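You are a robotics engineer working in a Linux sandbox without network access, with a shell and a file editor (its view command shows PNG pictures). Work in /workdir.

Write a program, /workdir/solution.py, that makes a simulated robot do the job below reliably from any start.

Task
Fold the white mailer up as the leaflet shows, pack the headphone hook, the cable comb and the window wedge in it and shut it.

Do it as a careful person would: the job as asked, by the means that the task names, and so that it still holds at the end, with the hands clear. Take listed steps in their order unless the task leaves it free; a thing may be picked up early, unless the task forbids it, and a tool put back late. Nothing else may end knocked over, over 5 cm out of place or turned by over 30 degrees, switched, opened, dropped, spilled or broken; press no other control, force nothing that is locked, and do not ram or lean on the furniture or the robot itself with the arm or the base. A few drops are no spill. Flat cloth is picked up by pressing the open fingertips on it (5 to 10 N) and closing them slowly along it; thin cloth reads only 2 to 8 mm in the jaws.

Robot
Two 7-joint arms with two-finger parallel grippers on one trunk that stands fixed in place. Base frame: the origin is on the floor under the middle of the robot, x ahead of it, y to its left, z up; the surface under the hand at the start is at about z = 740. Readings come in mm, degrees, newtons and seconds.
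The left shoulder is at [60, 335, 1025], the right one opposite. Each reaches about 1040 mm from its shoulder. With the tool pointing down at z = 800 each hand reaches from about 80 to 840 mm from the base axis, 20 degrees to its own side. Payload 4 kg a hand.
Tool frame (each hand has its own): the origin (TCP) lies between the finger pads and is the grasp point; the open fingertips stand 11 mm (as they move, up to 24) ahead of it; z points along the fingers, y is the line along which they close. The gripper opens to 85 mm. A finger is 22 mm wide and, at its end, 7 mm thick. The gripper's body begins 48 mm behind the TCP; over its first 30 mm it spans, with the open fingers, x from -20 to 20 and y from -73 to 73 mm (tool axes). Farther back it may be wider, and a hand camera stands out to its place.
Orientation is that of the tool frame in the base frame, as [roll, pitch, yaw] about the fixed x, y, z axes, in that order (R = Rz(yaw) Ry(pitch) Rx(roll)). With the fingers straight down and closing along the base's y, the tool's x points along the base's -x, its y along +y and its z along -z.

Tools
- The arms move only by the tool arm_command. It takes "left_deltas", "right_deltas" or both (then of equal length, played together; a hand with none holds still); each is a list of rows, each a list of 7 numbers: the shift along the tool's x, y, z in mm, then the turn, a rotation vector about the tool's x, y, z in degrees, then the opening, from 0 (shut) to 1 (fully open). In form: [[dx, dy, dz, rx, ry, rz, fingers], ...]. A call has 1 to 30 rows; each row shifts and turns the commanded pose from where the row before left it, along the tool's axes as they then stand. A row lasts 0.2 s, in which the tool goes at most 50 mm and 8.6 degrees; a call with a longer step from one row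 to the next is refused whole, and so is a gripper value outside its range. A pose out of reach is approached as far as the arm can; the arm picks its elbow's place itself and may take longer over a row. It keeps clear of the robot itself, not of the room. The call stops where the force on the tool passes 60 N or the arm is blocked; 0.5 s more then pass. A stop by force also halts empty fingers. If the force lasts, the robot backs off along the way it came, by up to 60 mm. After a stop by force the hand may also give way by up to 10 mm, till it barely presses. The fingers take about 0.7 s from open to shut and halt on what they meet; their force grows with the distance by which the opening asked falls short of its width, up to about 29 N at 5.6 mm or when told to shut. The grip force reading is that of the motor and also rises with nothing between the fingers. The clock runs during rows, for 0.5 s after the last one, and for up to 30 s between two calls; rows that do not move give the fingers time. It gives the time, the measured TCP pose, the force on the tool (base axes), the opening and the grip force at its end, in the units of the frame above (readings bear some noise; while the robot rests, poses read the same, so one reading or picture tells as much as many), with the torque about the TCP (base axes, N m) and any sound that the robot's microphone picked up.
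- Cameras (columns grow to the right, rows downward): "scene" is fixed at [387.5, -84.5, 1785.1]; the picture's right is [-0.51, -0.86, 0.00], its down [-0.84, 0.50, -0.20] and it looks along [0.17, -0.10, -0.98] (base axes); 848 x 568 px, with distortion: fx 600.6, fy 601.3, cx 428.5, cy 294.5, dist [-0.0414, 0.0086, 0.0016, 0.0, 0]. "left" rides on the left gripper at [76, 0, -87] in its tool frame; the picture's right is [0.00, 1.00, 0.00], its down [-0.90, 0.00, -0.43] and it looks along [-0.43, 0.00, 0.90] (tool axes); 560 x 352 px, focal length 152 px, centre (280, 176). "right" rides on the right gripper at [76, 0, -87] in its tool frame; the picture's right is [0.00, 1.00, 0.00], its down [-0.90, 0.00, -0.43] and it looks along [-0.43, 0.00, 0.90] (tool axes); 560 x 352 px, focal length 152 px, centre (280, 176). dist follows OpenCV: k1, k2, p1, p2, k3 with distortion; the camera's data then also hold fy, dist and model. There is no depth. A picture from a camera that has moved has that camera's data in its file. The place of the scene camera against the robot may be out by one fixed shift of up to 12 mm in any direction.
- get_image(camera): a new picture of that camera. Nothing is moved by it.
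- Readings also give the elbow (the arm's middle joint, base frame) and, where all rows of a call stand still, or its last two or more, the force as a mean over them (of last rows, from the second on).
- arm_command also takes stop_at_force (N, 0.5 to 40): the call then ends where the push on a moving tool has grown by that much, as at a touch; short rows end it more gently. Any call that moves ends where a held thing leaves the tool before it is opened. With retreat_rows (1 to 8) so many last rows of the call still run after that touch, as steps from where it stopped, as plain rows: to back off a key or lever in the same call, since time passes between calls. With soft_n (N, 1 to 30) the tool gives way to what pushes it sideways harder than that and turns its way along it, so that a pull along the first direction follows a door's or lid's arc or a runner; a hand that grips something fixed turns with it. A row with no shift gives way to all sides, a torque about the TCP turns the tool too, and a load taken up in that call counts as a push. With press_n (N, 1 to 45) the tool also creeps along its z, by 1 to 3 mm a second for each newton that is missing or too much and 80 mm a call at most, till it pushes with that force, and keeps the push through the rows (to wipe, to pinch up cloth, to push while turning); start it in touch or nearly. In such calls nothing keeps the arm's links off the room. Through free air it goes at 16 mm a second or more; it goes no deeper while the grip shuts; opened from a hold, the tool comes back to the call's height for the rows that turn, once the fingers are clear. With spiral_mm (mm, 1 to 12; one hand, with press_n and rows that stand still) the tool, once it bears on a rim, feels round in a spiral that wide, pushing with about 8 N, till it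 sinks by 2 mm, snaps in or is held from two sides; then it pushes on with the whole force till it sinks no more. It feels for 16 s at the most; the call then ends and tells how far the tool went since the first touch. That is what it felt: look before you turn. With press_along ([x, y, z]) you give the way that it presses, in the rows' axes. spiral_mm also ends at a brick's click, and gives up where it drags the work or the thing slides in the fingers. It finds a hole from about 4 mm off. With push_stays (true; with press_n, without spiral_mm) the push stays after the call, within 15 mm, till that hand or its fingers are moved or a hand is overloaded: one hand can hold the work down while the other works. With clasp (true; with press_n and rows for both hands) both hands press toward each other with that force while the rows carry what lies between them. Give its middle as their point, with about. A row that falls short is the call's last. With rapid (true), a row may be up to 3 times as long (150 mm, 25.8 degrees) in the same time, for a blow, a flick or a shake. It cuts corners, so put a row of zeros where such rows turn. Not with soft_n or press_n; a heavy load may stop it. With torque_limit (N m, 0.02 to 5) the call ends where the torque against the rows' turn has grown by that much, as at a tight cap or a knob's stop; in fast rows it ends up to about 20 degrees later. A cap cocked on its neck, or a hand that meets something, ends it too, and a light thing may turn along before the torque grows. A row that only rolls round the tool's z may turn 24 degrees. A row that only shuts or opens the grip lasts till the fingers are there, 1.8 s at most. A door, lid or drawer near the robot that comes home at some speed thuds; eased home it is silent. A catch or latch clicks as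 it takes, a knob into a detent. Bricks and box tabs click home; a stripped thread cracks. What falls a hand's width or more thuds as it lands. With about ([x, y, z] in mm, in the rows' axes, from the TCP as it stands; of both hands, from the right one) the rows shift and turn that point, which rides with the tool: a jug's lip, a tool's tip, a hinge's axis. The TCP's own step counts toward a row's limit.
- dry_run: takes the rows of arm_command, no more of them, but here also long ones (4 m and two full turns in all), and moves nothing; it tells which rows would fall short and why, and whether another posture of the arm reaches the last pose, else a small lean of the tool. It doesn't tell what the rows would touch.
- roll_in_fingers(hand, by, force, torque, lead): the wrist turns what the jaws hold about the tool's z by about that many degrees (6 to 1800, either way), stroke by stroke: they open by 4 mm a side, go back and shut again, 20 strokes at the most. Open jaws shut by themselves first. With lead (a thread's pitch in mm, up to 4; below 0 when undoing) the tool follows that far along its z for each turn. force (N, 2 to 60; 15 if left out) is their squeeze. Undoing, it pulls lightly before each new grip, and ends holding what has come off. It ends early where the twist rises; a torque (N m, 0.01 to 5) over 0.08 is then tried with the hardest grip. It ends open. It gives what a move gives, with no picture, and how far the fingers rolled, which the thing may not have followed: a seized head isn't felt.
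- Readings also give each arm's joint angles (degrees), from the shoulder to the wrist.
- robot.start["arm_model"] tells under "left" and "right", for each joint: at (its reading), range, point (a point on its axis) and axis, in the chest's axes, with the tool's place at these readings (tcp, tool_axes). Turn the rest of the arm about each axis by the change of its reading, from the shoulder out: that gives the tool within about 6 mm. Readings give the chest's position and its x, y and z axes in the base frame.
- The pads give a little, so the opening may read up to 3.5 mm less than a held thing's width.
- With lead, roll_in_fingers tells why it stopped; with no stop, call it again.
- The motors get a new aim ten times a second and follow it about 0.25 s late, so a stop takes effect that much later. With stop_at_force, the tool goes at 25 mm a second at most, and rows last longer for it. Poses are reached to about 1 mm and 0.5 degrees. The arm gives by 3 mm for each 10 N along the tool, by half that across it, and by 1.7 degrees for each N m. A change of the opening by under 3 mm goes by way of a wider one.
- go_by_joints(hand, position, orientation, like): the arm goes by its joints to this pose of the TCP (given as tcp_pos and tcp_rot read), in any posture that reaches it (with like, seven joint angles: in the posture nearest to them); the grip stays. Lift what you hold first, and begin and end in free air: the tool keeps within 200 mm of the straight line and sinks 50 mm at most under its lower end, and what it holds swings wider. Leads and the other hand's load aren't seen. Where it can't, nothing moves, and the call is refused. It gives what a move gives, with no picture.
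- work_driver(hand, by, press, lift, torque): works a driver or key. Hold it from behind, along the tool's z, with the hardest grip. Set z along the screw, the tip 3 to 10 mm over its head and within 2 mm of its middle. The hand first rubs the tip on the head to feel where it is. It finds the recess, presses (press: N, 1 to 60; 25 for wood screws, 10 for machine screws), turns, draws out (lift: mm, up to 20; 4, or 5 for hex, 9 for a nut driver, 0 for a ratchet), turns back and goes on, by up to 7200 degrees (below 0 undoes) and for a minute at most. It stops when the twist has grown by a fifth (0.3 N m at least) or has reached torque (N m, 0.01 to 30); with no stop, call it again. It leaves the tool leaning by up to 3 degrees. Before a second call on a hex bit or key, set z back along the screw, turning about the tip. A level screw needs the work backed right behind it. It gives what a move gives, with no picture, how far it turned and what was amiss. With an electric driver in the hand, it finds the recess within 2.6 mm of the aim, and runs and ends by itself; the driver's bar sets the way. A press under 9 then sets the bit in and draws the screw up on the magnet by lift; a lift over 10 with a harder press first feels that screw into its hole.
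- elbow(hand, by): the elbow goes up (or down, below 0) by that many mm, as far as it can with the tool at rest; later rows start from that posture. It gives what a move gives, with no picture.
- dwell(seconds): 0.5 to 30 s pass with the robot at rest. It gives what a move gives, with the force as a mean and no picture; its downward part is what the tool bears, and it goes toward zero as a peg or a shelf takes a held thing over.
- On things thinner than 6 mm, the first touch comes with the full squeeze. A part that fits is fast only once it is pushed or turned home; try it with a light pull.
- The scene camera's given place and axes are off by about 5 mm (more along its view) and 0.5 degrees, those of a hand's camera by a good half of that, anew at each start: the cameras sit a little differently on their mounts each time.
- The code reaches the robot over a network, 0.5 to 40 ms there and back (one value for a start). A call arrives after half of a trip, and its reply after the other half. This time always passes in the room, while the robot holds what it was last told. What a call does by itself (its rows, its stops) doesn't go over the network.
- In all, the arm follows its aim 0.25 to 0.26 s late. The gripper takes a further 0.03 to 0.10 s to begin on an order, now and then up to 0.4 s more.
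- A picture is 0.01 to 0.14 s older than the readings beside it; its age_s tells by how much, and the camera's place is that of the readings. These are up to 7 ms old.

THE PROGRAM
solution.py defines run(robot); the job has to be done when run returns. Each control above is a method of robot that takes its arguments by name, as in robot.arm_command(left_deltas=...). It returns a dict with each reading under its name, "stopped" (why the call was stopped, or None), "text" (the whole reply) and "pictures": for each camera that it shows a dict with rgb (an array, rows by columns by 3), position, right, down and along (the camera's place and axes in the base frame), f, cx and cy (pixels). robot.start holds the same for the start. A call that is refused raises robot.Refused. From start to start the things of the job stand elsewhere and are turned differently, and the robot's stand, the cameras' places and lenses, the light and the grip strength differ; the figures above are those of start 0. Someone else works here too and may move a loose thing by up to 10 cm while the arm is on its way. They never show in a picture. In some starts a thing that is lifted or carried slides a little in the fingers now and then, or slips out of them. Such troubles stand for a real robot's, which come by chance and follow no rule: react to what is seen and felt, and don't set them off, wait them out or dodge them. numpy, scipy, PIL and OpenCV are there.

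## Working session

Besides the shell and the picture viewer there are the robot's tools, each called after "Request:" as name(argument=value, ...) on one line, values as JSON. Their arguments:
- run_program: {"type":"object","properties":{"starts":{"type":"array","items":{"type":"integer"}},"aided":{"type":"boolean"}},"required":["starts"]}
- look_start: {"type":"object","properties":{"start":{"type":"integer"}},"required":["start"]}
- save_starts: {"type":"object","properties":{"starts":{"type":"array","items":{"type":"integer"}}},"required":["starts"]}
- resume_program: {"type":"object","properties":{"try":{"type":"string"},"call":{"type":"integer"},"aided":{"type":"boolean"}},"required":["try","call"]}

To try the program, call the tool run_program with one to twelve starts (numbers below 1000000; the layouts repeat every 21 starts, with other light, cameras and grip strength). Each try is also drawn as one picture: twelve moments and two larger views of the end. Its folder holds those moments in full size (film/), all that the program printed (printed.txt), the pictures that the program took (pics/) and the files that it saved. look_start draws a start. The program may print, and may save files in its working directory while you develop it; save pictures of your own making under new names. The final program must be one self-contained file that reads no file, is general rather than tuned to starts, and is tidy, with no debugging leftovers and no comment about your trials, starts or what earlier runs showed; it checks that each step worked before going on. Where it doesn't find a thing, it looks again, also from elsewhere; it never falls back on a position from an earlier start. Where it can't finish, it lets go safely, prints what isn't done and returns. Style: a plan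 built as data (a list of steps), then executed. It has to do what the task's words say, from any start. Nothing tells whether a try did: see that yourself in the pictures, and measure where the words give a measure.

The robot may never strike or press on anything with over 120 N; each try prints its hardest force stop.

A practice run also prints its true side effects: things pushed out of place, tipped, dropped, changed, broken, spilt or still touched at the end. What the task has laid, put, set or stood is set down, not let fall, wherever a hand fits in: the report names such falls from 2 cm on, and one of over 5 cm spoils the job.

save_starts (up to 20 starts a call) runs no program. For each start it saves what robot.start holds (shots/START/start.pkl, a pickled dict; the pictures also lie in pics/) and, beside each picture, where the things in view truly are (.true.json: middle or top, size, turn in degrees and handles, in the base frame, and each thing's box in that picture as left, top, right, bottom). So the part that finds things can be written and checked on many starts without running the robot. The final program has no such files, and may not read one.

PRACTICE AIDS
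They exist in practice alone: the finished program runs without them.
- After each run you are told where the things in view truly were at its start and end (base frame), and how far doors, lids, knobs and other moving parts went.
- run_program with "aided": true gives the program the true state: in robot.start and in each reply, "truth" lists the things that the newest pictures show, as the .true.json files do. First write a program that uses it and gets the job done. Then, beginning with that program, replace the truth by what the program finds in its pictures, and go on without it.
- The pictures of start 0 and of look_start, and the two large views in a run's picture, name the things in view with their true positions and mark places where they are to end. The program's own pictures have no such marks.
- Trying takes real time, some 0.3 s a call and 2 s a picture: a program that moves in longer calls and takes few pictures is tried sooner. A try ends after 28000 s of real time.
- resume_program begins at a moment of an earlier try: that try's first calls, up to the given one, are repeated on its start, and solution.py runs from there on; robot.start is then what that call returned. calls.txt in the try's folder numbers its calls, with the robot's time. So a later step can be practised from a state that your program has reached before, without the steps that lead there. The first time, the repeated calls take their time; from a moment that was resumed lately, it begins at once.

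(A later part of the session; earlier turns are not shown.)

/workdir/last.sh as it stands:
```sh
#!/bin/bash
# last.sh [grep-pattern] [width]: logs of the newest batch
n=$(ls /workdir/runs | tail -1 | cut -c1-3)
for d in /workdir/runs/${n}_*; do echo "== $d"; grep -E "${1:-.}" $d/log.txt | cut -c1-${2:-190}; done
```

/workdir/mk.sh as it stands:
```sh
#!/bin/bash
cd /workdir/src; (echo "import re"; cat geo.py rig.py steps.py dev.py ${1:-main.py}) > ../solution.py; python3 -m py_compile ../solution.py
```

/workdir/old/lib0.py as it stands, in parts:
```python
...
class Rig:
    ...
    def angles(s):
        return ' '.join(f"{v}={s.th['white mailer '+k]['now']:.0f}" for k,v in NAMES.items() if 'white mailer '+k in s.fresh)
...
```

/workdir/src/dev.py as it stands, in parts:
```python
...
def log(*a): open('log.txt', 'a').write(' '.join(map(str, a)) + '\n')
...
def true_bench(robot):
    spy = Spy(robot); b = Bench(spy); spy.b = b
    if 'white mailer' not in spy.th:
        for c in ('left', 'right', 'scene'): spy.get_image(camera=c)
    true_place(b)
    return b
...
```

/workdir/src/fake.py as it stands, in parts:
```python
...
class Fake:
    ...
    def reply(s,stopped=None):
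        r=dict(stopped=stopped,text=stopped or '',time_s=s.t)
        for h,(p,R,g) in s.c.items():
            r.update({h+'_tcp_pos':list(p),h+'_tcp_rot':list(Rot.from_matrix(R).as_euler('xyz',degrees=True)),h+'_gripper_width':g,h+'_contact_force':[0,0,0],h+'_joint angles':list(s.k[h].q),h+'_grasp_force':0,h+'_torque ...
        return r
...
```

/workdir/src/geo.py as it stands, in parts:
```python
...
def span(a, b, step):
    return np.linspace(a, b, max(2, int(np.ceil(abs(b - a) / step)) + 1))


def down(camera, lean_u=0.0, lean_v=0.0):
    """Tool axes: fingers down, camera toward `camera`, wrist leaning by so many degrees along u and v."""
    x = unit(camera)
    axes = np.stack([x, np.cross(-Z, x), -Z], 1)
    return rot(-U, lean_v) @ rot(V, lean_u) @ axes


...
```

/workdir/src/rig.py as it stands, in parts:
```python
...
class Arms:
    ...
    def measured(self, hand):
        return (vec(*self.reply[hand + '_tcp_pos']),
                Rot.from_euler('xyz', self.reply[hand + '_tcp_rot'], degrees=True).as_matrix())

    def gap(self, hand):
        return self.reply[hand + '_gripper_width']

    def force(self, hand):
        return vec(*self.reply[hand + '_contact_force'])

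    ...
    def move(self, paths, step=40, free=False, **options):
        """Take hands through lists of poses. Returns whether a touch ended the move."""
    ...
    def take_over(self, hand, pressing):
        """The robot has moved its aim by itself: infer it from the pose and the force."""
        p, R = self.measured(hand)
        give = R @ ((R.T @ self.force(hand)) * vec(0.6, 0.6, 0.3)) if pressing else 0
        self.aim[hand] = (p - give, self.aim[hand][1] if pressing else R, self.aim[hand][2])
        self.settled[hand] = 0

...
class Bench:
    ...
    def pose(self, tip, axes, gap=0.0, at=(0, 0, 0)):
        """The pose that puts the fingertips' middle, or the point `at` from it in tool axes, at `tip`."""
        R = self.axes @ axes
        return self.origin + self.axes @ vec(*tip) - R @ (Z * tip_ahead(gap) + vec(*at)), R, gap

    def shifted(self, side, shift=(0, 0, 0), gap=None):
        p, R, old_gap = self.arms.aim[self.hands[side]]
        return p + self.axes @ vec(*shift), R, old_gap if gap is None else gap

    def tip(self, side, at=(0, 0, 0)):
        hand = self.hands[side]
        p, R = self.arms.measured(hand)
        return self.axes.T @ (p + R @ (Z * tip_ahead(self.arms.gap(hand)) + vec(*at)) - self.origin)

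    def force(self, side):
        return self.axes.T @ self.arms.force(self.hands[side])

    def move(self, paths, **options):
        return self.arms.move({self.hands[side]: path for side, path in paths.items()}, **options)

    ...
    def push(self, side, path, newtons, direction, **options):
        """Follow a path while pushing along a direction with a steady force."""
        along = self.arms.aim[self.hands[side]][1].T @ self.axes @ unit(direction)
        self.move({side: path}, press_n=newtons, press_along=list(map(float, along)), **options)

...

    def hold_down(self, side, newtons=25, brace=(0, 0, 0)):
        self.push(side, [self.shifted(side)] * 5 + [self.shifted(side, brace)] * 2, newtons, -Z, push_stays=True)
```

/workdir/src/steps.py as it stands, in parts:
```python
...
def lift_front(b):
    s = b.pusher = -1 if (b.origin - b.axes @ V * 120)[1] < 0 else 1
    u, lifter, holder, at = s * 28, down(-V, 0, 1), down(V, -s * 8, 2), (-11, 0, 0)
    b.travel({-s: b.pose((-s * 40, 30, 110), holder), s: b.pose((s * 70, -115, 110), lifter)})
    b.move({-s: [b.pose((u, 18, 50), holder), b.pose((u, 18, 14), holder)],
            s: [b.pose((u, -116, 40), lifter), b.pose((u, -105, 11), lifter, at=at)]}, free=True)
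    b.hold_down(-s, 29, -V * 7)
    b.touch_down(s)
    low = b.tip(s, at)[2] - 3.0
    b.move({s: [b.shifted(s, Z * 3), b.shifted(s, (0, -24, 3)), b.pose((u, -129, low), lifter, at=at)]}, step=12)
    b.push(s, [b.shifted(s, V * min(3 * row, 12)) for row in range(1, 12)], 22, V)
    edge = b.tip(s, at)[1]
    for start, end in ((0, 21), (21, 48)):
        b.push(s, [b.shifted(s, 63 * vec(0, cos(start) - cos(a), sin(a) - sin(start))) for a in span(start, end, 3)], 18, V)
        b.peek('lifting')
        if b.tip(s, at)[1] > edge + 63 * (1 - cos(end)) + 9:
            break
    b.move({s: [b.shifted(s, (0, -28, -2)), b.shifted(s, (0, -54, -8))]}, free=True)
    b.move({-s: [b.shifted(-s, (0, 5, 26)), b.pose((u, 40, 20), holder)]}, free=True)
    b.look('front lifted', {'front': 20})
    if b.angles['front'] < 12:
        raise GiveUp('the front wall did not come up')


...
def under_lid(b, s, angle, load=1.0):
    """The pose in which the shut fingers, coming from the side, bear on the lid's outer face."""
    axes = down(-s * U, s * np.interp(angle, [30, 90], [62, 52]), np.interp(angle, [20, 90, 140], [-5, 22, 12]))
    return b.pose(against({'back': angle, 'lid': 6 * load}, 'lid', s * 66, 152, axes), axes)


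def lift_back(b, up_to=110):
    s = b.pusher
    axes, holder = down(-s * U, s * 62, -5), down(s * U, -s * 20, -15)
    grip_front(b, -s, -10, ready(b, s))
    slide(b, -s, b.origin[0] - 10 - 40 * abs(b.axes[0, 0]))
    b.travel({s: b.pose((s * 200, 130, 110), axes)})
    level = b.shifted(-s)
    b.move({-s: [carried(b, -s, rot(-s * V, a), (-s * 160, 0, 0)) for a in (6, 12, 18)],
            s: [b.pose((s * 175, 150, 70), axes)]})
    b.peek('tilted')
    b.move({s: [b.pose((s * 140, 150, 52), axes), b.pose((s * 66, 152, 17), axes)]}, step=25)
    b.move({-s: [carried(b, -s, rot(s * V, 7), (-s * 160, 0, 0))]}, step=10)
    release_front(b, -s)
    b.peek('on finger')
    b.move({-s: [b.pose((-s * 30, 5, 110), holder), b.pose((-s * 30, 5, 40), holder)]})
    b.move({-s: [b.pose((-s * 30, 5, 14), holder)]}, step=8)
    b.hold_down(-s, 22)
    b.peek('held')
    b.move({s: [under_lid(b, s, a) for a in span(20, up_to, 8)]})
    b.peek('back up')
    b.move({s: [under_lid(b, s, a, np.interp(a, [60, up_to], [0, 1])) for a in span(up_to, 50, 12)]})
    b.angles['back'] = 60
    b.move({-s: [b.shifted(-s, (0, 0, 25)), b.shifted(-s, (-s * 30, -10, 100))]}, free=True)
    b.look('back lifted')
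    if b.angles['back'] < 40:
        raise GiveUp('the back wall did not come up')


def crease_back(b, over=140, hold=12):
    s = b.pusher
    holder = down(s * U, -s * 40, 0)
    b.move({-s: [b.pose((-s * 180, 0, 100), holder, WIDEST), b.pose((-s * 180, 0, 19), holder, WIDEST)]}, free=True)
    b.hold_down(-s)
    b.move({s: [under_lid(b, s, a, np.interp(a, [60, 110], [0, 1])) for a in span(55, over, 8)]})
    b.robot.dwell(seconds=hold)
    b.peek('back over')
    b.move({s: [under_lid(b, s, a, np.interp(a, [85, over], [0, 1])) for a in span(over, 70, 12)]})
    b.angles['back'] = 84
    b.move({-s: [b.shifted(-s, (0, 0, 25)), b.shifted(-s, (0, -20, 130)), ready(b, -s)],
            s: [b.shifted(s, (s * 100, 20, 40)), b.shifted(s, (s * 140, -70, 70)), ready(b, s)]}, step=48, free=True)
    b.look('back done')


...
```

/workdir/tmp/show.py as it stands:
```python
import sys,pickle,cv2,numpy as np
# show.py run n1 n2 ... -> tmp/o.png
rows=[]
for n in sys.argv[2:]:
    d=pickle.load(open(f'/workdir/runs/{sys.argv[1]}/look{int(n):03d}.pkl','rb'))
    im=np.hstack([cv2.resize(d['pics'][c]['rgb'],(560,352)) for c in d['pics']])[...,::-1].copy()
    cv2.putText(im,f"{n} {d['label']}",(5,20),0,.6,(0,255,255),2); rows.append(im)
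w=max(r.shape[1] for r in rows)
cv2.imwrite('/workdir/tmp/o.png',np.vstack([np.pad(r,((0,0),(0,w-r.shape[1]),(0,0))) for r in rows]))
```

```bash
cd /workdir; ./last.sh 'LOOK|Give|Error|reach|limit|click'
```

```text
== /workdir/runs/025_start12
10 LOOK lifting F=20 | [443.0, -1.0, 741.0] -81.0 0  ? (41s)
13 LOOK lifting F=52 | [443.0, -1.0, 741.0] -81.0 0  ? (48s)
17 LOOK front lifted F=21 | [441.0, -2.0, 742.0] -81.0 0  ? (52s)
23 LOOK front over F=136 feL=-4 feR=-4 | [444.0, -1.0, 741.0] -81.0 0  ? (76s)
27 LOOK front done F=80 | [443.0, -1.0, 742.0] -81.0 0  ? (83s)
33 LOOK slid F=89 | [426.0, -1.0, 742.0] -90.0 0  ? (98s)
37 LOOK tilted F=87 oR=3 tR=7 iR=7 | [427.0, -8.0, 790.0] -90.0 18  ? (106s)
42 LOOK on finger F=80 wL=2 oR=2 | [429.0, -5.0, 773.0] -91.0 11  ? (116s)
47 LOOK held F=73 B=26 L=2 beL=38 wL=15 oR=2 | [436.0, -5.0, 744.0] -94.0 1  ? (127s)
50 LOOK back up F=73 B=118 L=-54 beL=15 oL=-7 wL=19 beR=-3 oR=3 | [425.0, -7.0, 761.0] -92.0 8  ? (136s)
54 LOOK back lifted F=73 B=61 L=-23 beL=15 wL=14 | [429.0, -12.0, 744.0] -98.0 1  ? (143s)
60 LOOK back over B=130 beL=8 oL=-5 wL=-31 beR=-3 oR=2 tR=4 | [394.0, -17.0, 758.0] -88.0 7  ?F,L (172s)
65 LOOK back done beL=12 wL=-11 | [395.0, -16.0, 742.0] -89.0 0  ?F,B,L (183s)
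71 LOOK slid F=90 B=65 L=-22 beL=12 wL=-12 | [537.0, -12.0, 742.0] -90.0 0  ? (200s)
77 LOOK back ear over F=90 B=60 L=-22 beR=155 | [537.0, -13.0, 741.0] -90.0 0  ?beL,wL (227s)
84 LOOK front ear over F=90 B=60 beL=12 feR=162 beR=87 | [537.0, -13.0, 741.0] -90.0 0  ?L,wL (253s)
89 LOOK ears done F=90 B=60 beL=12 feR=91 beR=87 | [537.0, -13.0, 742.0] -90.0 0  ?L,wL (263s)
96 LOOK slid F=90 B=60 L=-22 feR=91 beR=87 | [537.0, -13.0, 741.0] -90.0 0  ?beL,wL (278s)
102 LOOK back ear over F=90 B=58 L=-22 beL=157 wL=-12 feR=91 beR=87 | [537.0, -13.0, 741.0] -90.0 0  ? (300s)
109 LOOK front ear over F=90 B=58 feL=160 beL=88 feR=91 beR=87 | [538.0, -13.0, 741.0] -90.0 0  ?L,wL (323s)
114 LOOK ears done F=90 B=58 feL=90 feR=91 beR=87 | [538.0, -13.0, 741.0] -90.0 0  ?L,beL,wL (331s)
119 LOOK raised F=90 B=59 feL=90 feR=91 beR=87 oR=9 | [537.0, -14.0, 761.0] -90.0 11  ?L,beL,wL (347s)
125 LOOK side up F=90 B=59 feL=90 beL=91 oL=90 tL=16 iL=13 feR=91 beR=87 | [538.0, -12.0, 742.0] -90.0 0  ?L,wL (368s)
129 LOOK side done F=90 B=59 feL=90 beL=88 oL=48 feR=91 beR=87 | [538.0, -11.0, 741.0] -90.0 0  ?L,wL (383s)
136 LOOK slid F=90 B=60 L=-22 feL=90 beL=88 oL=48 tL=5 feR=91 beR=87 | [539.0, -12.0, 742.0] -90.0 0  ?wL (410s)
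142 LOOK raised F=89 B=61 feL=90 beL=88 oL=47 tL=5 feR=91 | [539.0, -9.0, 761.0] -90.0 11  ?L,wL,beR (430s)
148 LOOK side up F=90 feL=90 beL=88 oL=47 tL=5 feR=91 beR=91 oR=90 tR=15 iR=13 | [540.0, -12.0, 742.0] -90.0 0  ?B,L,wL (463s)
152 LOOK side done F=90 B=61 feL=90 beL=88 oL=47 tL=5 feR=91 beR=87 oR=48 | [541.0, -12.0, 742.0] -90.0 0  ?L,wL (483s)
157 LOOK flat on top F=90 B=61 feL=90 beL=88 oL=47 tL=4 feR=91 beR=98 oR=90 tR=61 iR=28 | [541.0, -13.0, 741.0] -90.0 0  ?L,wL (509s)
160 LOOK half down F=90 B=62 feL=90 beL=88 oL=47 tL=4 feR=91 beR=90 oR=89 tR=37 iR=99 | [541.0, -13.0, 741.0] -90.0 0  ?L,wL (517s)
163 LOOK down F=90 B=62 feL=90 beL=88 oL=47 tL=4 feR=91 beR=91 oR=90 tR=33 iR=112 | [541.0, -15.0, 741.0] -90.0 0  ?L,wL (526s)
166 LOOK squeezed F=90 B=62 feL=90 beL=88 oL=47 tL=4 feR=91 beR=91 oR=90 tR=33 iR=112 | [541.0, -15.0, 741.0] -90.0 0  ?L,wL (531s)
170 LOOK rolled F=89 B=62 feL=90 beL=88 oL=47 tL=4 feR=91 beR=86 oR=51 iR=62 | [542.0, -15.0, 743.0] -90.0 1  ?L,wL,tR (545s)
177 LOOK slid F=90 B=62 feL=90 beL=88 oL=47 feR=91 beR=86 oR=48 tR=30 iR=61 | [542.0, -15.0, 742.0] -90.0 0  ?L,wL (570s)
183 LOOK flat on top F=90 B=62 feL=90 beL=99 oL=90 tL=62 iL=28 feR=91 oR=48 tR=30 iR=61 | [543.0, -15.0, 741.0] -90.0 0  ?L,wL,beR (592s)
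187 LOOK half down F=90 B=62 feL=90 beL=89 oL=89 tL=33 iL=102 feR=91 oR=48 tR=30 iR=61 | [543.0, -14.0, 742.0] -90.0 0  ?L,wL,beR (604s)
190 LOOK down F=90 B=63 feL=94 beL=91 oL=90 tL=34 iL=114 feR=91 oR=48 tR=30 iR=61 | [542.0, -11.0, 742.0] -90.0 0  ?L,wL,beR (610s)
193 LOOK squeezed F=90 B=63 feL=91 beL=91 oL=90 tL=35 iL=114 feR=91 oR=48 tR=30 iR=61 | [542.0, -11.0, 742.0] -90.0 0  ?L,wL,beR (615s)
198 LOOK rolled F=90 B=63 feL=90 beL=85 tL=26 iL=57 feR=91 beR=86 oR=48 tR=30 iR=61 | [544.0, -14.0, 745.0] -90.0 2  ?L,oL,wL (631s)
203 LOOK end feL=90 beL=85 oL=42 tL=26 iL=57 feR=91 beR=86 oR=48 tR=30 iR=61 | [544.0, -14.0, 741.0] -90.0 0  ?F,B,L,wL (640s)
== /workdir/runs/025_start9
6 lift_front t=14 |+ [ 28.6 -117.4 0.4] e[ 0.6 11.2 0.3] F[-0.4 -0.3 0. ] g0 stops so far: 1, the hardest at 60 N stopped in row 9 (left hand): the force on the tool passed its limit at 60 N
    raise GiveUp('the hand met something: ' + str(stopped))
<run_path>.GiveUp: the hand met something: stopped in row 9 (left hand): the force on the tool passed its limit at 60 N (the readings are from after the stop); the commanded pose is now the 
```

```bash
cd /workdir
cat > src/m2.py <<'E'


def run(robot):
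    b = true_bench(robot)
    try:
        b.arms.take_over('right', True); b.arms.take_over('left', True)
        def show(a):
            r = b.robot.get_image(camera='right'); R = b.axes.T @ b.arms.measured('left')[1]
            log('   a', a, b.robot.th['white mailer']['centre'], 'holder', b.force(-1), b.tip(-1), 'z', np.degrees(R[:2, 2]), b.arms.reply['left_torque'], b.arms.gap('left'))
        show(0)
        b.push(1, [b.shifted(1, V * min(3 * row, 12)) for row in range(1, 7)], 8, V); show(8)
        for P in (11, 14, 16, 18, 20, 22, 24):
            b.push(1, [b.shifted(1)] * 5, P, V, push_stays=True); show(P)
    except Exception:
        log(traceback.format_exc()[-300:])
E
./mk.sh m2.py; head -6 runs/025_start9/log.txt | cut -c1-150
```

```text
1 lift_front t=6 |+ [ 71.6 -114.1 111.7] e[1.6 0.9 1.7] F[-0.2 -0.2 0.6] g0 |- [-38.4 29.8 107.6] e[ 1.6 -0.2 -2.4] F[-0.8 -0.5 -0.2] g0
2 lift_front t=7 |+ [ 25.4 -115.5 10.6] e[-2.6 0.5 -0.6] F[-0.1 -0.4 0.1] g0 |- [29.5 16.9 14. ] e[ 1.5 -1.1 0. ] F[ 0.6 0.4 -0.2] g0
3 lift_front t=9 |- [29.7 17.8 2.6] e[ 1. 6.6 -11.5] F[-4.7 0.2 25.6] g0
4 lift_front t=11 |+ [ 25.5 -117.8 3.1] e[-1.6 -2. 8.1] F[ 1.2 -0. -0.3] g0 stopped in row 5 (
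5 lift_front t=12 |+ [ 28.9 -139.8 0.4] e[0.9 0.2 0.3] F[0.2 0.1 0.3] g0
6 lift_front t=14 |+ [ 28.6 -117.4 0.4] e[ 0.6 11.2 0.3] F[-0.4 -0.3 0. ] g0 stops so far: 1, the hardest at 60 N stopped in row 9 (left hand): the fo
```

Request:
resume_program(try="runs/025_start9", call=5, aided=true)

```text
start 9: the program ran to its end; ended at 21 s after 12 calls; force stops 1, the hardest at 60 N; side effects: od mailer is still touched; picture: runs/026_start9/film.png
truly, at the start (base frame, mm): white mailer middle [506.0, 53.0, 741.0], turned -90.0 degrees; headphone hook middle [598.0, -248.0, 748.0], turned 156.0 degrees; white mailer inside top [510.0, 53.0, 743.0], turned -90.0 degrees; cable comb middle [725.0, 258.0, 748.0], turned -5.0 degrees; window wedge middle [635.0, -130.0, 748.0], turned 28.0 degrees; white mailer left front ear middle [419.0, 168.0, 741.0], turned to -0.0 degrees (shut 90.0, open 0.0); white mailer right inner wall middle [507.0, -141.0, 741.0], turned to 0.0 degrees (shut 90.0, open 0.0); white mailer left outer wall middle [505.0, 178.0, 741.0], turned to -0.0 degrees (shut 90.0, open 0.0); white mailer front wall middle [418.0, 53.0, 741.0], turned to 0.0 degrees (shut 90.0, open 0.0); white mailer left wall top middle [505.0, 213.0, 741.0], turned to 0.0 degrees (shut 90.0, open 0.0); white mailer right wall top middle [507.0, -107.0, 741.0], turned to 0.0 degrees (shut 90.0, open 0.0); white mailer left inner wall middle [505.0, 247.0, 741.0], turned to 0.0 degrees (shut 90.0, open 0.0); white mailer right outer wall middle [507.0, -72.0, 741.0], turned to -0.0 degrees (shut 90.0, open 0.0); white mailer left back ear middle [592.0, 169.0, 741.0], turned to 0.0 degrees (shut 90.0, open 0.0); white mailer right front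 ear middle [420.0, -62.0, 741.0], turned to -0.0 degrees (shut 90.0, open 0.0); white mailer back wall middle [594.0, 54.0, 741.0], turned to -0.0 degrees (shut 90.0, open 0.0)
truly, at the end (base frame, mm): white mailer middle [515.0, 52.0, 741.0], turned -90.0 degrees; headphone hook middle [598.0, -248.0, 748.0], turned 156.0 degrees; white mailer inside top [519.0, 52.0, 743.0], turned -90.0 degrees; cable comb middle [725.0, 258.0, 748.0], turned -5.0 degrees; window wedge middle [635.0, -130.0, 748.0], turned 28.0 degrees; white mailer front wall middle [427.0, 53.0, 742.0], turned to 0.1 degrees (shut 90.0, open 0.0); white mailer back wall middle [603.0, 52.0, 742.0], turned to 0.1 degrees (shut 90.0, open 0.0); white mailer right front ear middle [427.0, -62.0, 742.0], turned to 0.0 degrees (shut 90.0, open 0.0); white mailer right outer wall middle [514.0, -73.0, 742.0], turned to 0.3 degrees (shut 90.0, open 0.0); white mailer right back ear middle [600.0, -63.0, 742.0], turned to 0.3 degrees (shut 90.0, open 0.0); white mailer right wall top middle [513.0, -107.0, 742.0], turned to -0.0 degrees (shut 90.0, open 0.0); white mailer left front ear middle [429.0, 168.0, 742.0], turned to 0.0 degrees (shut 90.0, open 0.0); white mailer left outer wall middle [515.0, 177.0, 742.0], turned to 0.4 degrees (shut 90.0, open 0.0); white mailer left back ear middle [602.0, 167.0, 742.0], turned to 0.0 degrees (shut 90.0, open 0.0); white mailer lid middle [689.0, 51.0, 742.0], turned to -0.2 degrees (shut 90.0, open 0.0); white mailer right inner wall middle [513.0, -142.0, 742.0], turned to -0.0 degrees (shut 90.0, open 0.0)
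truly, parts that move: white mailer left front ear turns from 90 (shut) to 0 (open) degrees: -0 at the start, -0 to -0 on the way, 0 at the end; white mailer right inner wall turns from 90 (shut) to 0 (open) degrees: 0 at the start, 0 to 0 on the way, -0 at the end; white mailer left outer wall turns from 90 (shut) to 0 (open) degrees: -0 at the start, -0 to 0.4 on the way, 0.4 at the end; white mailer front wall turns from 90 (shut) to 0 (open) degrees: 0 at the start, 0 to 0.1 on the way, 0.1 at the end; white mailer left wall top turns from 90 (shut) to 0 (open) degrees: 0 at the start, 0 to 0 on the way, 0 at the end; white mailer right wall top turns from 90 (shut) to 0 (open) degrees: 0 at the start, 0 to 0 on the way, -0 at the end; white mailer left inner wall turns from 90 (shut) to 0 (open) degrees: 0 at the start, 0 to 0 on the way, 0 at the end; white mailer right outer wall turns from 90 (shut) to 0 (open) degrees: -0 at the start, -0 to 0.3 on the way, 0.3 at the end
```

```bash
cd /workdir; ./last.sh . 200
```

```text
== /workdir/runs/026_start9
   a 0 [506.0, 53.0, 741.0] holder [-5.8 -0.6 27.8] [29.9 17.6  2.5] z [ 8.5 -0.5] [0.06, -0.1, -0.02] 0.0
2 run t=14 |+ [ 29.2 -128.4 1. ] e[ 0.3 -0.4 0.8] F[-0.1 -7.8 3.6] g0
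   a 8 [508.0, 53.0, 741.0] holder [-4.5  1.2 29. ] [30.4 18.7  2.5] z [ 8.7 -0.4] [0.06, -0.14, -0.02] 0.0
4 run t=15 |+ [ 29.3 -128.2 1. ] e[-0.1 -4.5 1.2] F[ 1.4 -10.7 4.4] g0
   a 11 [508.0, 53.0, 741.0] holder [-4.4  0.7 27.6] [30.4 18.8  2.5] z [ 8.7 -0.4] [0.06, -0.16, 0.0] 0.0
6 run t=17 |+ [ 29.2 -128.1 1.1] e[ 0.7 -6.3 1.5] F[ 3. -14.6 5.8] g0
   a 14 [508.0, 53.0, 741.0] holder [-3.9  2.2 28.1] [30.4 18.8  2.5] z [ 8.7 -0.4] [0.04, -0.11, -0.04] 0.0
8 run t=18 |+ [ 29.1 -127.7 1.2] e[ 1.7 -8.3 2. ] F[ 1.9 -15.6 6.5] g0
   a 16 [509.0, 53.0, 741.0] holder [-3.8  3.  27.5] [30.5 19.2  2.5] z [ 8.7 -0.4] [0.05, -0.12, -0.03] 0.0
10 run t=20 |+ [ 29.1 -127.2 1.1] e[ 1.1 -8.8 2. ] F[ 2.3 -17.3 5.6] g0
   a 18 [509.0, 53.0, 741.0] holder [-4.2  2.9 27.4] [30.4 19.8  2.5] z [ 8.7 -0.3] [0.05, -0.13, -0.07] 0.0
12 run t=21 |+ [ 28.6 -125.6 1. ] e[ 0.9 -8.8 1.8] F[-0.7 -0.2 0.3] g0 stops so far: 1, the hardest at 60 N stopped in row 3 (left hand): the force on the tool passed its limit at 60 N (the readings a
ile "solution.py", line 188, in move
    raise GiveUp('the hand met something: ' + str(stopped))
<run_path>.GiveUp: the hand met something: stopped in row 3 (left hand): the force on the tool passed its limit at 60 N (the readings are from after the stop); the commanded pose is now the measured o
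```

```bash
cd /workdir
python3 - <<'E'
p='/workdir/src/rig.py'; s=open(p).read()
a=s.index("    def hold_down")
s=s[:a]+'''    def hold_down(self, side, newtons=25, brace=0):
        """Press on the card and keep pressing; `brace` newtons of pull toward the front meet a push that is to come."""
        self.push(side, [self.shifted(side)] * 6, newtons, -Z, push_stays=True)
        if brace:
            self.push(side, [self.shifted(side, V * (self.force(side)[1] - brace) / 1.6)] * 2, newtons, -Z, step=4, push_stays=True)
'''
open(p,'w').write(s)
p='/workdir/src/steps.py'; s=open(p).read()
s=s.replace("down(V, -s * 8, 2)","down(V, -s * 22, 2)").replace("b.hold_down(-s, 29, -V * 7)","b.hold_down(-s, 29, 7.5)")
s=s.replace("range(1, 12)], 22, V)","range(1, 10)], 17, V)").replace("span(start, end, 3)], 18, V)","span(start, end, 3)], 16, V)")
s=s.replace("def lift_back(b, up_to=110)","def lift_back(b, up_to=84)").replace("s * 66, 152, axes)","s * 66, 163, axes)")
s=s.replace("(s * 175, 150, 70)","(s * 175, 160, 70)").replace("(s * 140, 150, 52)","(s * 140, 162, 52)").replace("(s * 66, 152, 17)","(s * 66, 165, 17)")
s=s.replace("np.interp(a, [60, up_to], [0, 1])) for a in span(up_to, 50, 12)]})\n    b.angles['back'] = 60","np.interp(a, [44, up_to], [0, 1])) for a in span(up_to, 36, 12)]})\n    b.angles['back'] = 44")
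s=s.replace("if b.angles['back'] < 40:","if b.angles['back'] < 28:").replace("np.interp(a, [60, 110], [0, 1])) for a in span(55, over, 8)]","np.interp(a, [44, 84], [0, 1])) for a in span(40, over, 8)]")
s=s.replace("b.move({-s: [b.pose((-s * 30, 5, 14), holder)]}, step=8)","b.move({-s: [b.pose((-s * 30, 5, 10), holder)]}, step=8)")
open(p,'w').write(s)
E
./mk.sh; cd src; C=1 OMP_NUM_THREADS=1 python3 -u fake.py 2>&1 | sed 's/\[roll_side: joint=.(.7@...)\]//; s/\[fold_ears: joint=.(.7@...)\]//' | grep -E '\[|@' | cut -c1-260
```

```text
   roll_side@549  HANDS 17 cam-link 2/17
   roll_side@549  HANDS 16 link-cam 2/17
```

Request:
run_program(starts=[9,14], aided=true)

```text
start 9: the program ran to its end; ended at 15 s after 7 calls; force stops 1, the hardest at 60 N; side effects: od mailer is still touched; picture: runs/027_start9/film.png
truly, at the start (base frame, mm): white mailer middle [506.0, 53.0, 741.0], turned -90.0 degrees; headphone hook middle [598.0, -248.0, 748.0], turned 156.0 degrees; white mailer inside top [510.0, 53.0, 743.0], turned -90.0 degrees; cable comb middle [725.0, 258.0, 748.0], turned -5.0 degrees; window wedge middle [635.0, -130.0, 748.0], turned 28.0 degrees; white mailer left front ear middle [419.0, 168.0, 741.0], turned to -0.0 degrees (shut 90.0, open 0.0); white mailer right inner wall middle [507.0, -141.0, 741.0], turned to 0.0 degrees (shut 90.0, open 0.0); white mailer left outer wall middle [505.0, 178.0, 741.0], turned to -0.0 degrees (shut 90.0, open 0.0); white mailer front wall middle [418.0, 53.0, 741.0], turned to 0.0 degrees (shut 90.0, open 0.0); white mailer left wall top middle [505.0, 213.0, 741.0], turned to 0.0 degrees (shut 90.0, open 0.0); white mailer right wall top middle [507.0, -107.0, 741.0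], turned to 0.0 degrees (shut 90.0, open 0.0); white mailer left inner wall middle [505.0, 247.0, 741.0], turned to 0.0 degrees (shut 90.0, open 0.0); white mailer right outer wall middle [507.0, -72.0, 741.0], turned to -0.0 degrees (shut 90.0, open 0.0); white mailer left back ear middle [592.0, 169.0, 741.0], turned to 0.0 degrees (shut 90.0, open 0.0); white mailer right front ear middle [420.0, -62.0, 741.0], turned to -0.0 degrees (shut 90.0, open 0.0); white mailer back wall middle [594.0, 54.0, 741.0], turned to -0.0 degrees (shut 90.0, open 0.0)
truly, at the end (base frame, mm): white mailer middle [513.0, 53.0, 741.0], turned -90.0 degrees; headphone hook middle [598.0, -248.0, 748.0], turned 156.0 degrees; white mailer inside top [517.0, 53.0, 743.0], turned -90.0 degrees; cable comb middle [725.0, 258.0, 748.0], turned -5.0 degrees; window wedge middle [635.0, -130.0, 748.0], turned 28.0 degrees; white mailer front wall middle [425.0, 53.0, 742.0], turned to 0.1 degrees (shut 90.0, open 0.0); white mailer back wall middle [601.0, 53.0, 742.0], turned to 0.1 degrees (shut 90.0, open 0.0); white mailer right front ear middle [426.0, -62.0, 742.0], turned to 0.1 degrees (shut 90.0, open 0.0); white mailer right outer wall middle [513.0, -72.0, 742.0], turned to 0.2 degrees (shut 90.0, open 0.0); white mailer right back ear middle [599.0, -62.0, 742.0], turned to 0.0 degrees (shut 90.0, open 0.0); white mailer right wall top middle [513.0, -107.0, 742.0], turned to -0.0 degrees (shut 90.0, open 0.0); white mailer left outer wall middle [512.0, 178.0, 742.0], turned to 0.2 degrees (shut 90.0, open 0.0); white mailer left front ear middle [426.0, 168.0, 742.0], turned to 0.4 degrees (shut 90.0, open 0.0); white mailer left back ear middle [599.0, 168.0, 742.0],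 turned to 0.0 degrees (shut 90.0, open 0.0); white mailer lid middle [687.0, 53.0, 742.0], turned to -0.1 degrees (shut 90.0, open 0.0); white mailer right inner wall middle [513.0, -141.0, 742.0], turned to -0.0 degrees (shut 90.0, open 0.0)
truly, parts that move: white mailer left front ear turns from 90 (shut) to 0 (open) degrees: -0 at the start, -0 to 0.4 on the way, 0.4 at the end; white mailer right inner wall turns from 90 (shut) to 0 (open) degrees: 0 at the start, 0 to 0 on the way, -0 at the end; white mailer left outer wall turns from 90 (shut) to 0 (open) degrees: -0 at the start, -0 to 0.2 on the way, 0.2 at the end; white mailer front wall turns from 90 (shut) to 0 (open) degrees: 0 at the start, 0 to 0.1 on the way, 0.1 at the end; white mailer left wall top turns from 90 (shut) to 0 (open) degrees: 0 at the start, 0 to 0 on the way, 0 at the end; white mailer right wall top turns from 90 (shut) to 0 (open) degrees: 0 at the start, 0 to 0 on the way, -0 at the end; white mailer left inner wall turns from 90 (shut) to 0 (open) degrees: 0 at the start, 0 to 0 on the way, 0 at the end; white mailer right outer wall turns from 90 (shut) to 0 (open) degrees: -0 at the start, -0 to 0.2 on the way, 0.2 at the end

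start 14: the program ran to its end; ended at 248 s after 200 calls; force stops 0; side effects: none; picture: runs/027_start14/film.png
truly, at the start (base frame, mm): white mailer middle [574.0, -22.0, 741.0], turned -93.0 degrees; headphone hook middle [887.0, -226.0, 748.0], turned 110.0 degrees; white mailer inside top [578.0, -23.0, 743.0], turned -93.0 degrees; cable comb middle [852.0, 176.0, 748.0], turned -141.0 degrees; window wedge middle [709.0, -256.0, 748.0], turned -105.0 degrees; white mailer right inner wall middle [564.0, -216.0, 741.0], turned to 0.0 degrees (shut 90.0, open 0.0); white mailer right wall top middle [566.0, -182.0, 741.0], turned to 0.0 degrees (shut 90.0, open 0.0); white mailer left inner wall middle [585.0, 171.0, 741.0], turned to 0.0 degrees (shut 90.0, open 0.0); white mailer left wall top middle [583.0, 137.0, 741.0], turned to 0.0 degrees (shut 90.0, open 0.0); white mailer left front ear middle [494.0, 97.0, 741.0], turned to -0.0 degrees (shut 90.0, open 0.0); white mailer left outer wall middle [581.0, 102.0, 741.0], turned to -0.0 degrees (shut 90.0, open 0.0); white mailer right outer wall middle [567.0, -147.0, 741.0], turned to -0.0 degrees (shut 90.0, open 0.0); white mailer right front ear middle [481.0, -132.0, 741.0], turned to -0.0 degrees (shut 90.0, open 0.0); white mailer right back ear middle [655.0, -142.0, 741.0], turned to 0.0 degrees (shut 90.0, open 0.0); white mailer left back ear middle [667.0, 88.0, 741.0], turned to 0.0 degrees (shut 90.0, open 0.0); white mailer front wall middle [487.0, -18.0, 741.0], turned to -0.0 degrees (shut 90.0, open 0.0)
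truly, at the end (base frame, mm): white mailer middle [568.0, -14.0, 741.0], turned -90.0 degrees; headphone hook middle [887.0, -226.0, 748.0], turned 110.0 degrees; white mailer inside top [572.0, -14.0, 743.0], turned -90.0 degrees; cable comb middle [852.0, 176.0, 748.0], turned -141.0 degrees; window wedge middle [709.0, -256.0, 748.0], turned -105.0 degrees; white mailer right inner wall middle [567.0, -130.0, 815.0], turned to 61.3 degrees (shut 90.0, open 0.0); white mailer left inner wall middle [569.0, 96.0, 816.0], turned to 61.4 degrees (shut 90.0, open 0.0); white mailer left wall top middle [569.0, 120.0, 794.0], turned to 30.2 degrees (shut 90.0, open 0.0); white mailer right wall top middle [567.0, -152.0, 790.0], turned to 29.1 degrees (shut 90.0, open 0.0); white mailer right front ear middle [531.0, -104.0, 775.0], turned to 89.6 degrees (shut 90.0, open 0.0); white mailer left front ear middle [532.0, 76.0, 775.0], turned to 90.9 degrees (shut 90.0, open 0.0); white mailer right outer wall middle [567.0, -129.0, 764.0], turned to 46.0 degrees (shut 90.0, open 0.0); white mailer left outer wall middle [569.0, 100.0, 766.0], turned to 50.8 degrees (shut 90.0, open 0.0); white mailer left lid wing middle [669.0, 90.0, 852.0], turned to 11.3 degrees (shut 90.0, open 0.0); white mailer right lid wing middle [671.0, -120.0, 850.0], turned to 0.9 degrees (shut 90.0, open 0.0); white mailer right back ear middle [613.0, -106.0, 779.0], turned to 85.7 degrees (shut 90.0, open 0.0)
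truly, parts that move: white mailer right inner wall turns from 90 (shut) to 0 (open) degrees: 0 at the start, 0 to 109.9 on the way, 61.3 at the end; white mailer right wall top turns from 90 (shut) to 0 (open) degrees: 0 at the start, -0.8 to 60.8 on the way, 29.1 at the end; white mailer left inner wall turns from 90 (shut) to 0 (open) degrees: 0 at the start, -0.2 to 108.5 on the way, 61.4 at the end; white mailer left wall top turns from 90 (shut) to 0 (open) degrees: 0 at the start, 0 to 61.4 on the way, 30.2 at the end; white mailer left front ear turns from 90 (shut) to 0 (open) degrees: -0 at the start, -6.5 to 160.3 on the way, 90.9 at the end; white mailer left outer wall turns from 90 (shut) to 0 (open) degrees: -0 at the start, -0.1 to 90.4 on the way, 50.8 at the end; white mailer right outer wall turns from 90 (shut) to 0 (open) degrees: -0 at the start, -0 to 90.4 on the way, 46 at the end; white mailer right front ear turns from 90 (shut) to 0 (open) degrees: -0 at the start, -6.5 to 160.5 on the way, 89.6 at the end
```

```bash
cd /workdir; ./last.sh 'LOOK|Give|Error|reach|limit|click' | grep -vE "ear over|slid" | sed 's/ ([0-9]*s)//; s/\.0//g' | cut -c1-150
```

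```text
== /workdir/runs/027_start14
10 LOOK lifting F=20 | [581, -22, 741] -93 0  ?
13 LOOK lifting F=53 | [581, -22, 741] -93 0  ?
17 LOOK front lifted F=22 | [578, -22, 741] -93 0  ?
23 LOOK front over F=138 feL=-6 feR=-6 | [581, -21, 741] -93 0  ?
27 LOOK front done F=81 | [580, -22, 742] -93 0  ?
37 LOOK tilted F=88 oR=3 tR=8 iR=7 | [566, -25, 790] -90 18  ?
42 LOOK on finger F=80 wL=2 | [571, -23, 759] -92 15  ?
47 LOOK held F=73 B=16 L=4 wL=34 | [574, -24, 741] -93 0  ?
50 LOOK back up F=72 B=90 L=4 wL=23 | [574, -26, 741] -94 0  ?
54 LOOK back lifted F=72 B=42 wL=17 | [572, -28, 742] -94 0  ?
60 LOOK back over L=5 wL=11 | [563, -28, 742] -92 0  ?F,B
64 LOOK back done wL=11 | [563, -28, 742] -92 0  ?F,B
88 LOOK ears done F=90 B=67 feR=90 beR=86 | [565, -14, 741] -90 0  ?wL
113 LOOK ears done F=89 B=66 feL=91 beL=88 wL=11 feR=90 beR=86 | [566, -14, 741] -90 0  ?
118 LOOK raised F=90 B=66 feL=91 feR=90 beR=86 oR=8 | [566, -17, 762] -90 11  ?beL,wL
124 LOOK side up F=90 feL=91 beL=91 oL=90 tL=14 iL=13 wL=11 feR=90 beR=86 | [566, -15, 741] -91 0  ?B
128 LOOK side done F=90 B=66 feL=91 beL=88 oL=48 feR=90 beR=86 | [566, -15, 741] -91 0  ?wL
141 LOOK raised F=88 B=68 feL=91 beL=88 oL=47 feR=90 | [566, -13, 761] -91 11  ?wL,beR
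147 LOOK side up F=90 feL=91 beL=88 oL=47 feR=90 beR=92 oR=90 tR=16 iR=13 | [567, -15, 741] -91 0  ?B,wL
151 LOOK side done F=90 B=68 feL=91 beL=88 oL=47 feR=90 beR=86 oR=48 | [567, -15, 742] -91 0  ?wL
156 LOOK flat on top F=90 B=68 feL=91 beL=88 oL=47 feR=90 beR=101 oR=90 tR=61 iR=28 | [567, -15, 741] -91 0  ?wL
159 LOOK half down F=90 B=67 feL=91 beL=88 oL=47 feR=90 beR=90 oR=89 tR=34 iR=99 | [567, -15, 741] -91 0  ?wL
162 LOOK down F=90 B=67 feL=91 beL=88 oL=47 feR=90 beR=89 oR=89 tR=28 iR=108 | [567, -18, 741] -91 0  ?wL
165 LOOK squeezed F=90 B=67 feL=91 beL=88 oL=47 feR=90 beR=89 oR=89 tR=27 iR=110 | [567, -18, 741] -91 0  ?wL
169 LOOK rolled F=90 B=67 feL=91 beL=88 oL=47 feR=90 beR=86 oR=51 iR=61 | [567, -16, 741] -91 0  ?wL,tR
182 LOOK flat on top F=90 B=67 feL=91 beL=100 oL=90 tL=61 iL=27 feR=90 oR=47 tR=29 iR=61 | [568, -16, 741] -91 0  ?wL,beR
185 LOOK half down F=90 B=66 feL=91 beL=89 oL=89 tL=34 iL=100 feR=90 oR=47 tR=29 iR=61 | [568, -16, 741] -91 0  ?wL,beR
188 LOOK down F=90 B=66 feL=91 beL=89 oL=89 tL=30 iL=108 feR=90 oR=47 tR=29 iR=61 | [568, -14, 741] -91 0  ?wL,beR
191 LOOK squeezed F=90 B=66 feL=91 beL=89 oL=89 tL=29 iL=108 feR=90 oR=47 tR=29 iR=61 | [568, -14, 741] -91 0  ?wL,beR
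195 LOOK rolled F=90 B=67 feL=91 beL=86 oL=51 iL=61 feR=90 beR=86 oR=47 tR=29 iR=61 | [568, -13, 741] -91 0  ?tL,wL
200 LOOK end feL=91 oL=51 tL=30 iL=61 wL=11 feR=90 beR=86 oR=46 tR=29 iR=61 | [568, -14, 741] -90 0  ?F,B,beL
== /workdir/runs/027_start9
7 lift_front t=14 |+ [ 28.4 -128.7 0.6] e[ 0.4 -0.3 0.6] F[ 0.9 0.5 -0.5] g0 stops so far: 1, the hardest at 60 N stopped in row 4 (left hand): the fo
    raise GiveUp('the hand met something: ' + str(stopped))
<run_path>.GiveUp: the hand met something: stopped in row 4 (left hand): the force on the tool passed its limit at 60 N (the readings are from after t
```

```bash
cd /workdir; head -8 runs/027_start9/log.txt | cut -c1-150; echo; grep -E "^(5[5-9]|6[0-4]) " runs/027_start14/log.txt | cut -c1-170; python3 tmp/show.py 027_start14 60 162
```

```text
1 lift_front t=6 |+ [ 71.7 -114.7 111.7] e[1.7 0.4 1.7] F[-0.3 -0.1 0.6] g0 |- [-39.1 29.9 107.7] e[ 0.9 -0.1 -2.3] F[-0.8 -0.2 0.2] g0
2 lift_front t=7 |+ [ 25.4 -115.5 10.9] e[-2.6 0.6 -0.3] F[-0.1 -0.4 0. ] g0 |- [29.6 17. 14.6] e[ 1.7 -1. 0.7] F[ 0.6 0.7 -0.1] g0
3 lift_front t=9 |- [29.7 17.9 3.1] e[ 1. 0. -11.2] F[-6.7 -7.7 27.7] g0
4 lift_front t=10 |- [29.7 18. 3.1] e[-0.8 4.3 8.9] F[-4.1 4.4 24.4] g0
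5 lift_front t=12 |+ [ 26.6 -117.4 3. ] e[-0.5 -1.5 7.9] F[-0.2 0.9 0.1] g0 stopped in row 5 (
6 lift_front t=13 |+ [ 28.3 -140.1 0.6] e[ 0.3 -0. 0.6] F[-0.3 0.1 -0.3] g0
7 lift_front t=14 |+ [ 28.4 -128.7 0.6] e[ 0.4 -0.3 0.6] F[ 0.9 0.5 -0.5] g0 stops so far: 1, the hardest at 60 N stopped in row 4 (left hand): the fo
)

55 crease_back t=68 |+ [179.4 0.1 19.2] e[-0.5 0.2 0.2] F[-0.4 -0.2 0.4] g85
56 crease_back t=70 |+ [179.5 0.4 9.1] e[ -0.4 0.3 -10.2] F[ 2.1 -3.9 26.7] g86
57 crease_back t=73 |- [-65.5 -20.9 77.1] e[0.4 1. 1.6] F[0.2 1.1 1.7] g0
58 crease_back t=86 |+ [177.6 -0.1 9.2] e[-4.9 -2.7 10.9] F[ 1. -3.8 25.9] g86 |- [-65.7 -21. 77.5] e[0.2 1. 2. ] F[0.2 1.4 0.2] g0
60 LOOK back over L=5 wL=11 | [563.0, -28.0, 742.0] -92.0 0  ?F,B (198s)
61 crease_back t=88 |- [-66.7 114. 95. ] e[-0.7 0.9 0.7] F[-0.5 -0. 0.3] g0
62 crease_back t=92 |+ [212.2 -77. 168.9] e[-2.9 -1.9 -1. ] F[-0.2 0.7 -0.2] g0 |- [-217.2 -73.6 171.1] e[-2.2 1.5 1.1] F[ 0.3 -0.1 0.2] g0
64 LOOK back done wL=11 | [563.0, -28.0, 742.0] -92.0 0  ?F,B (209s)
```

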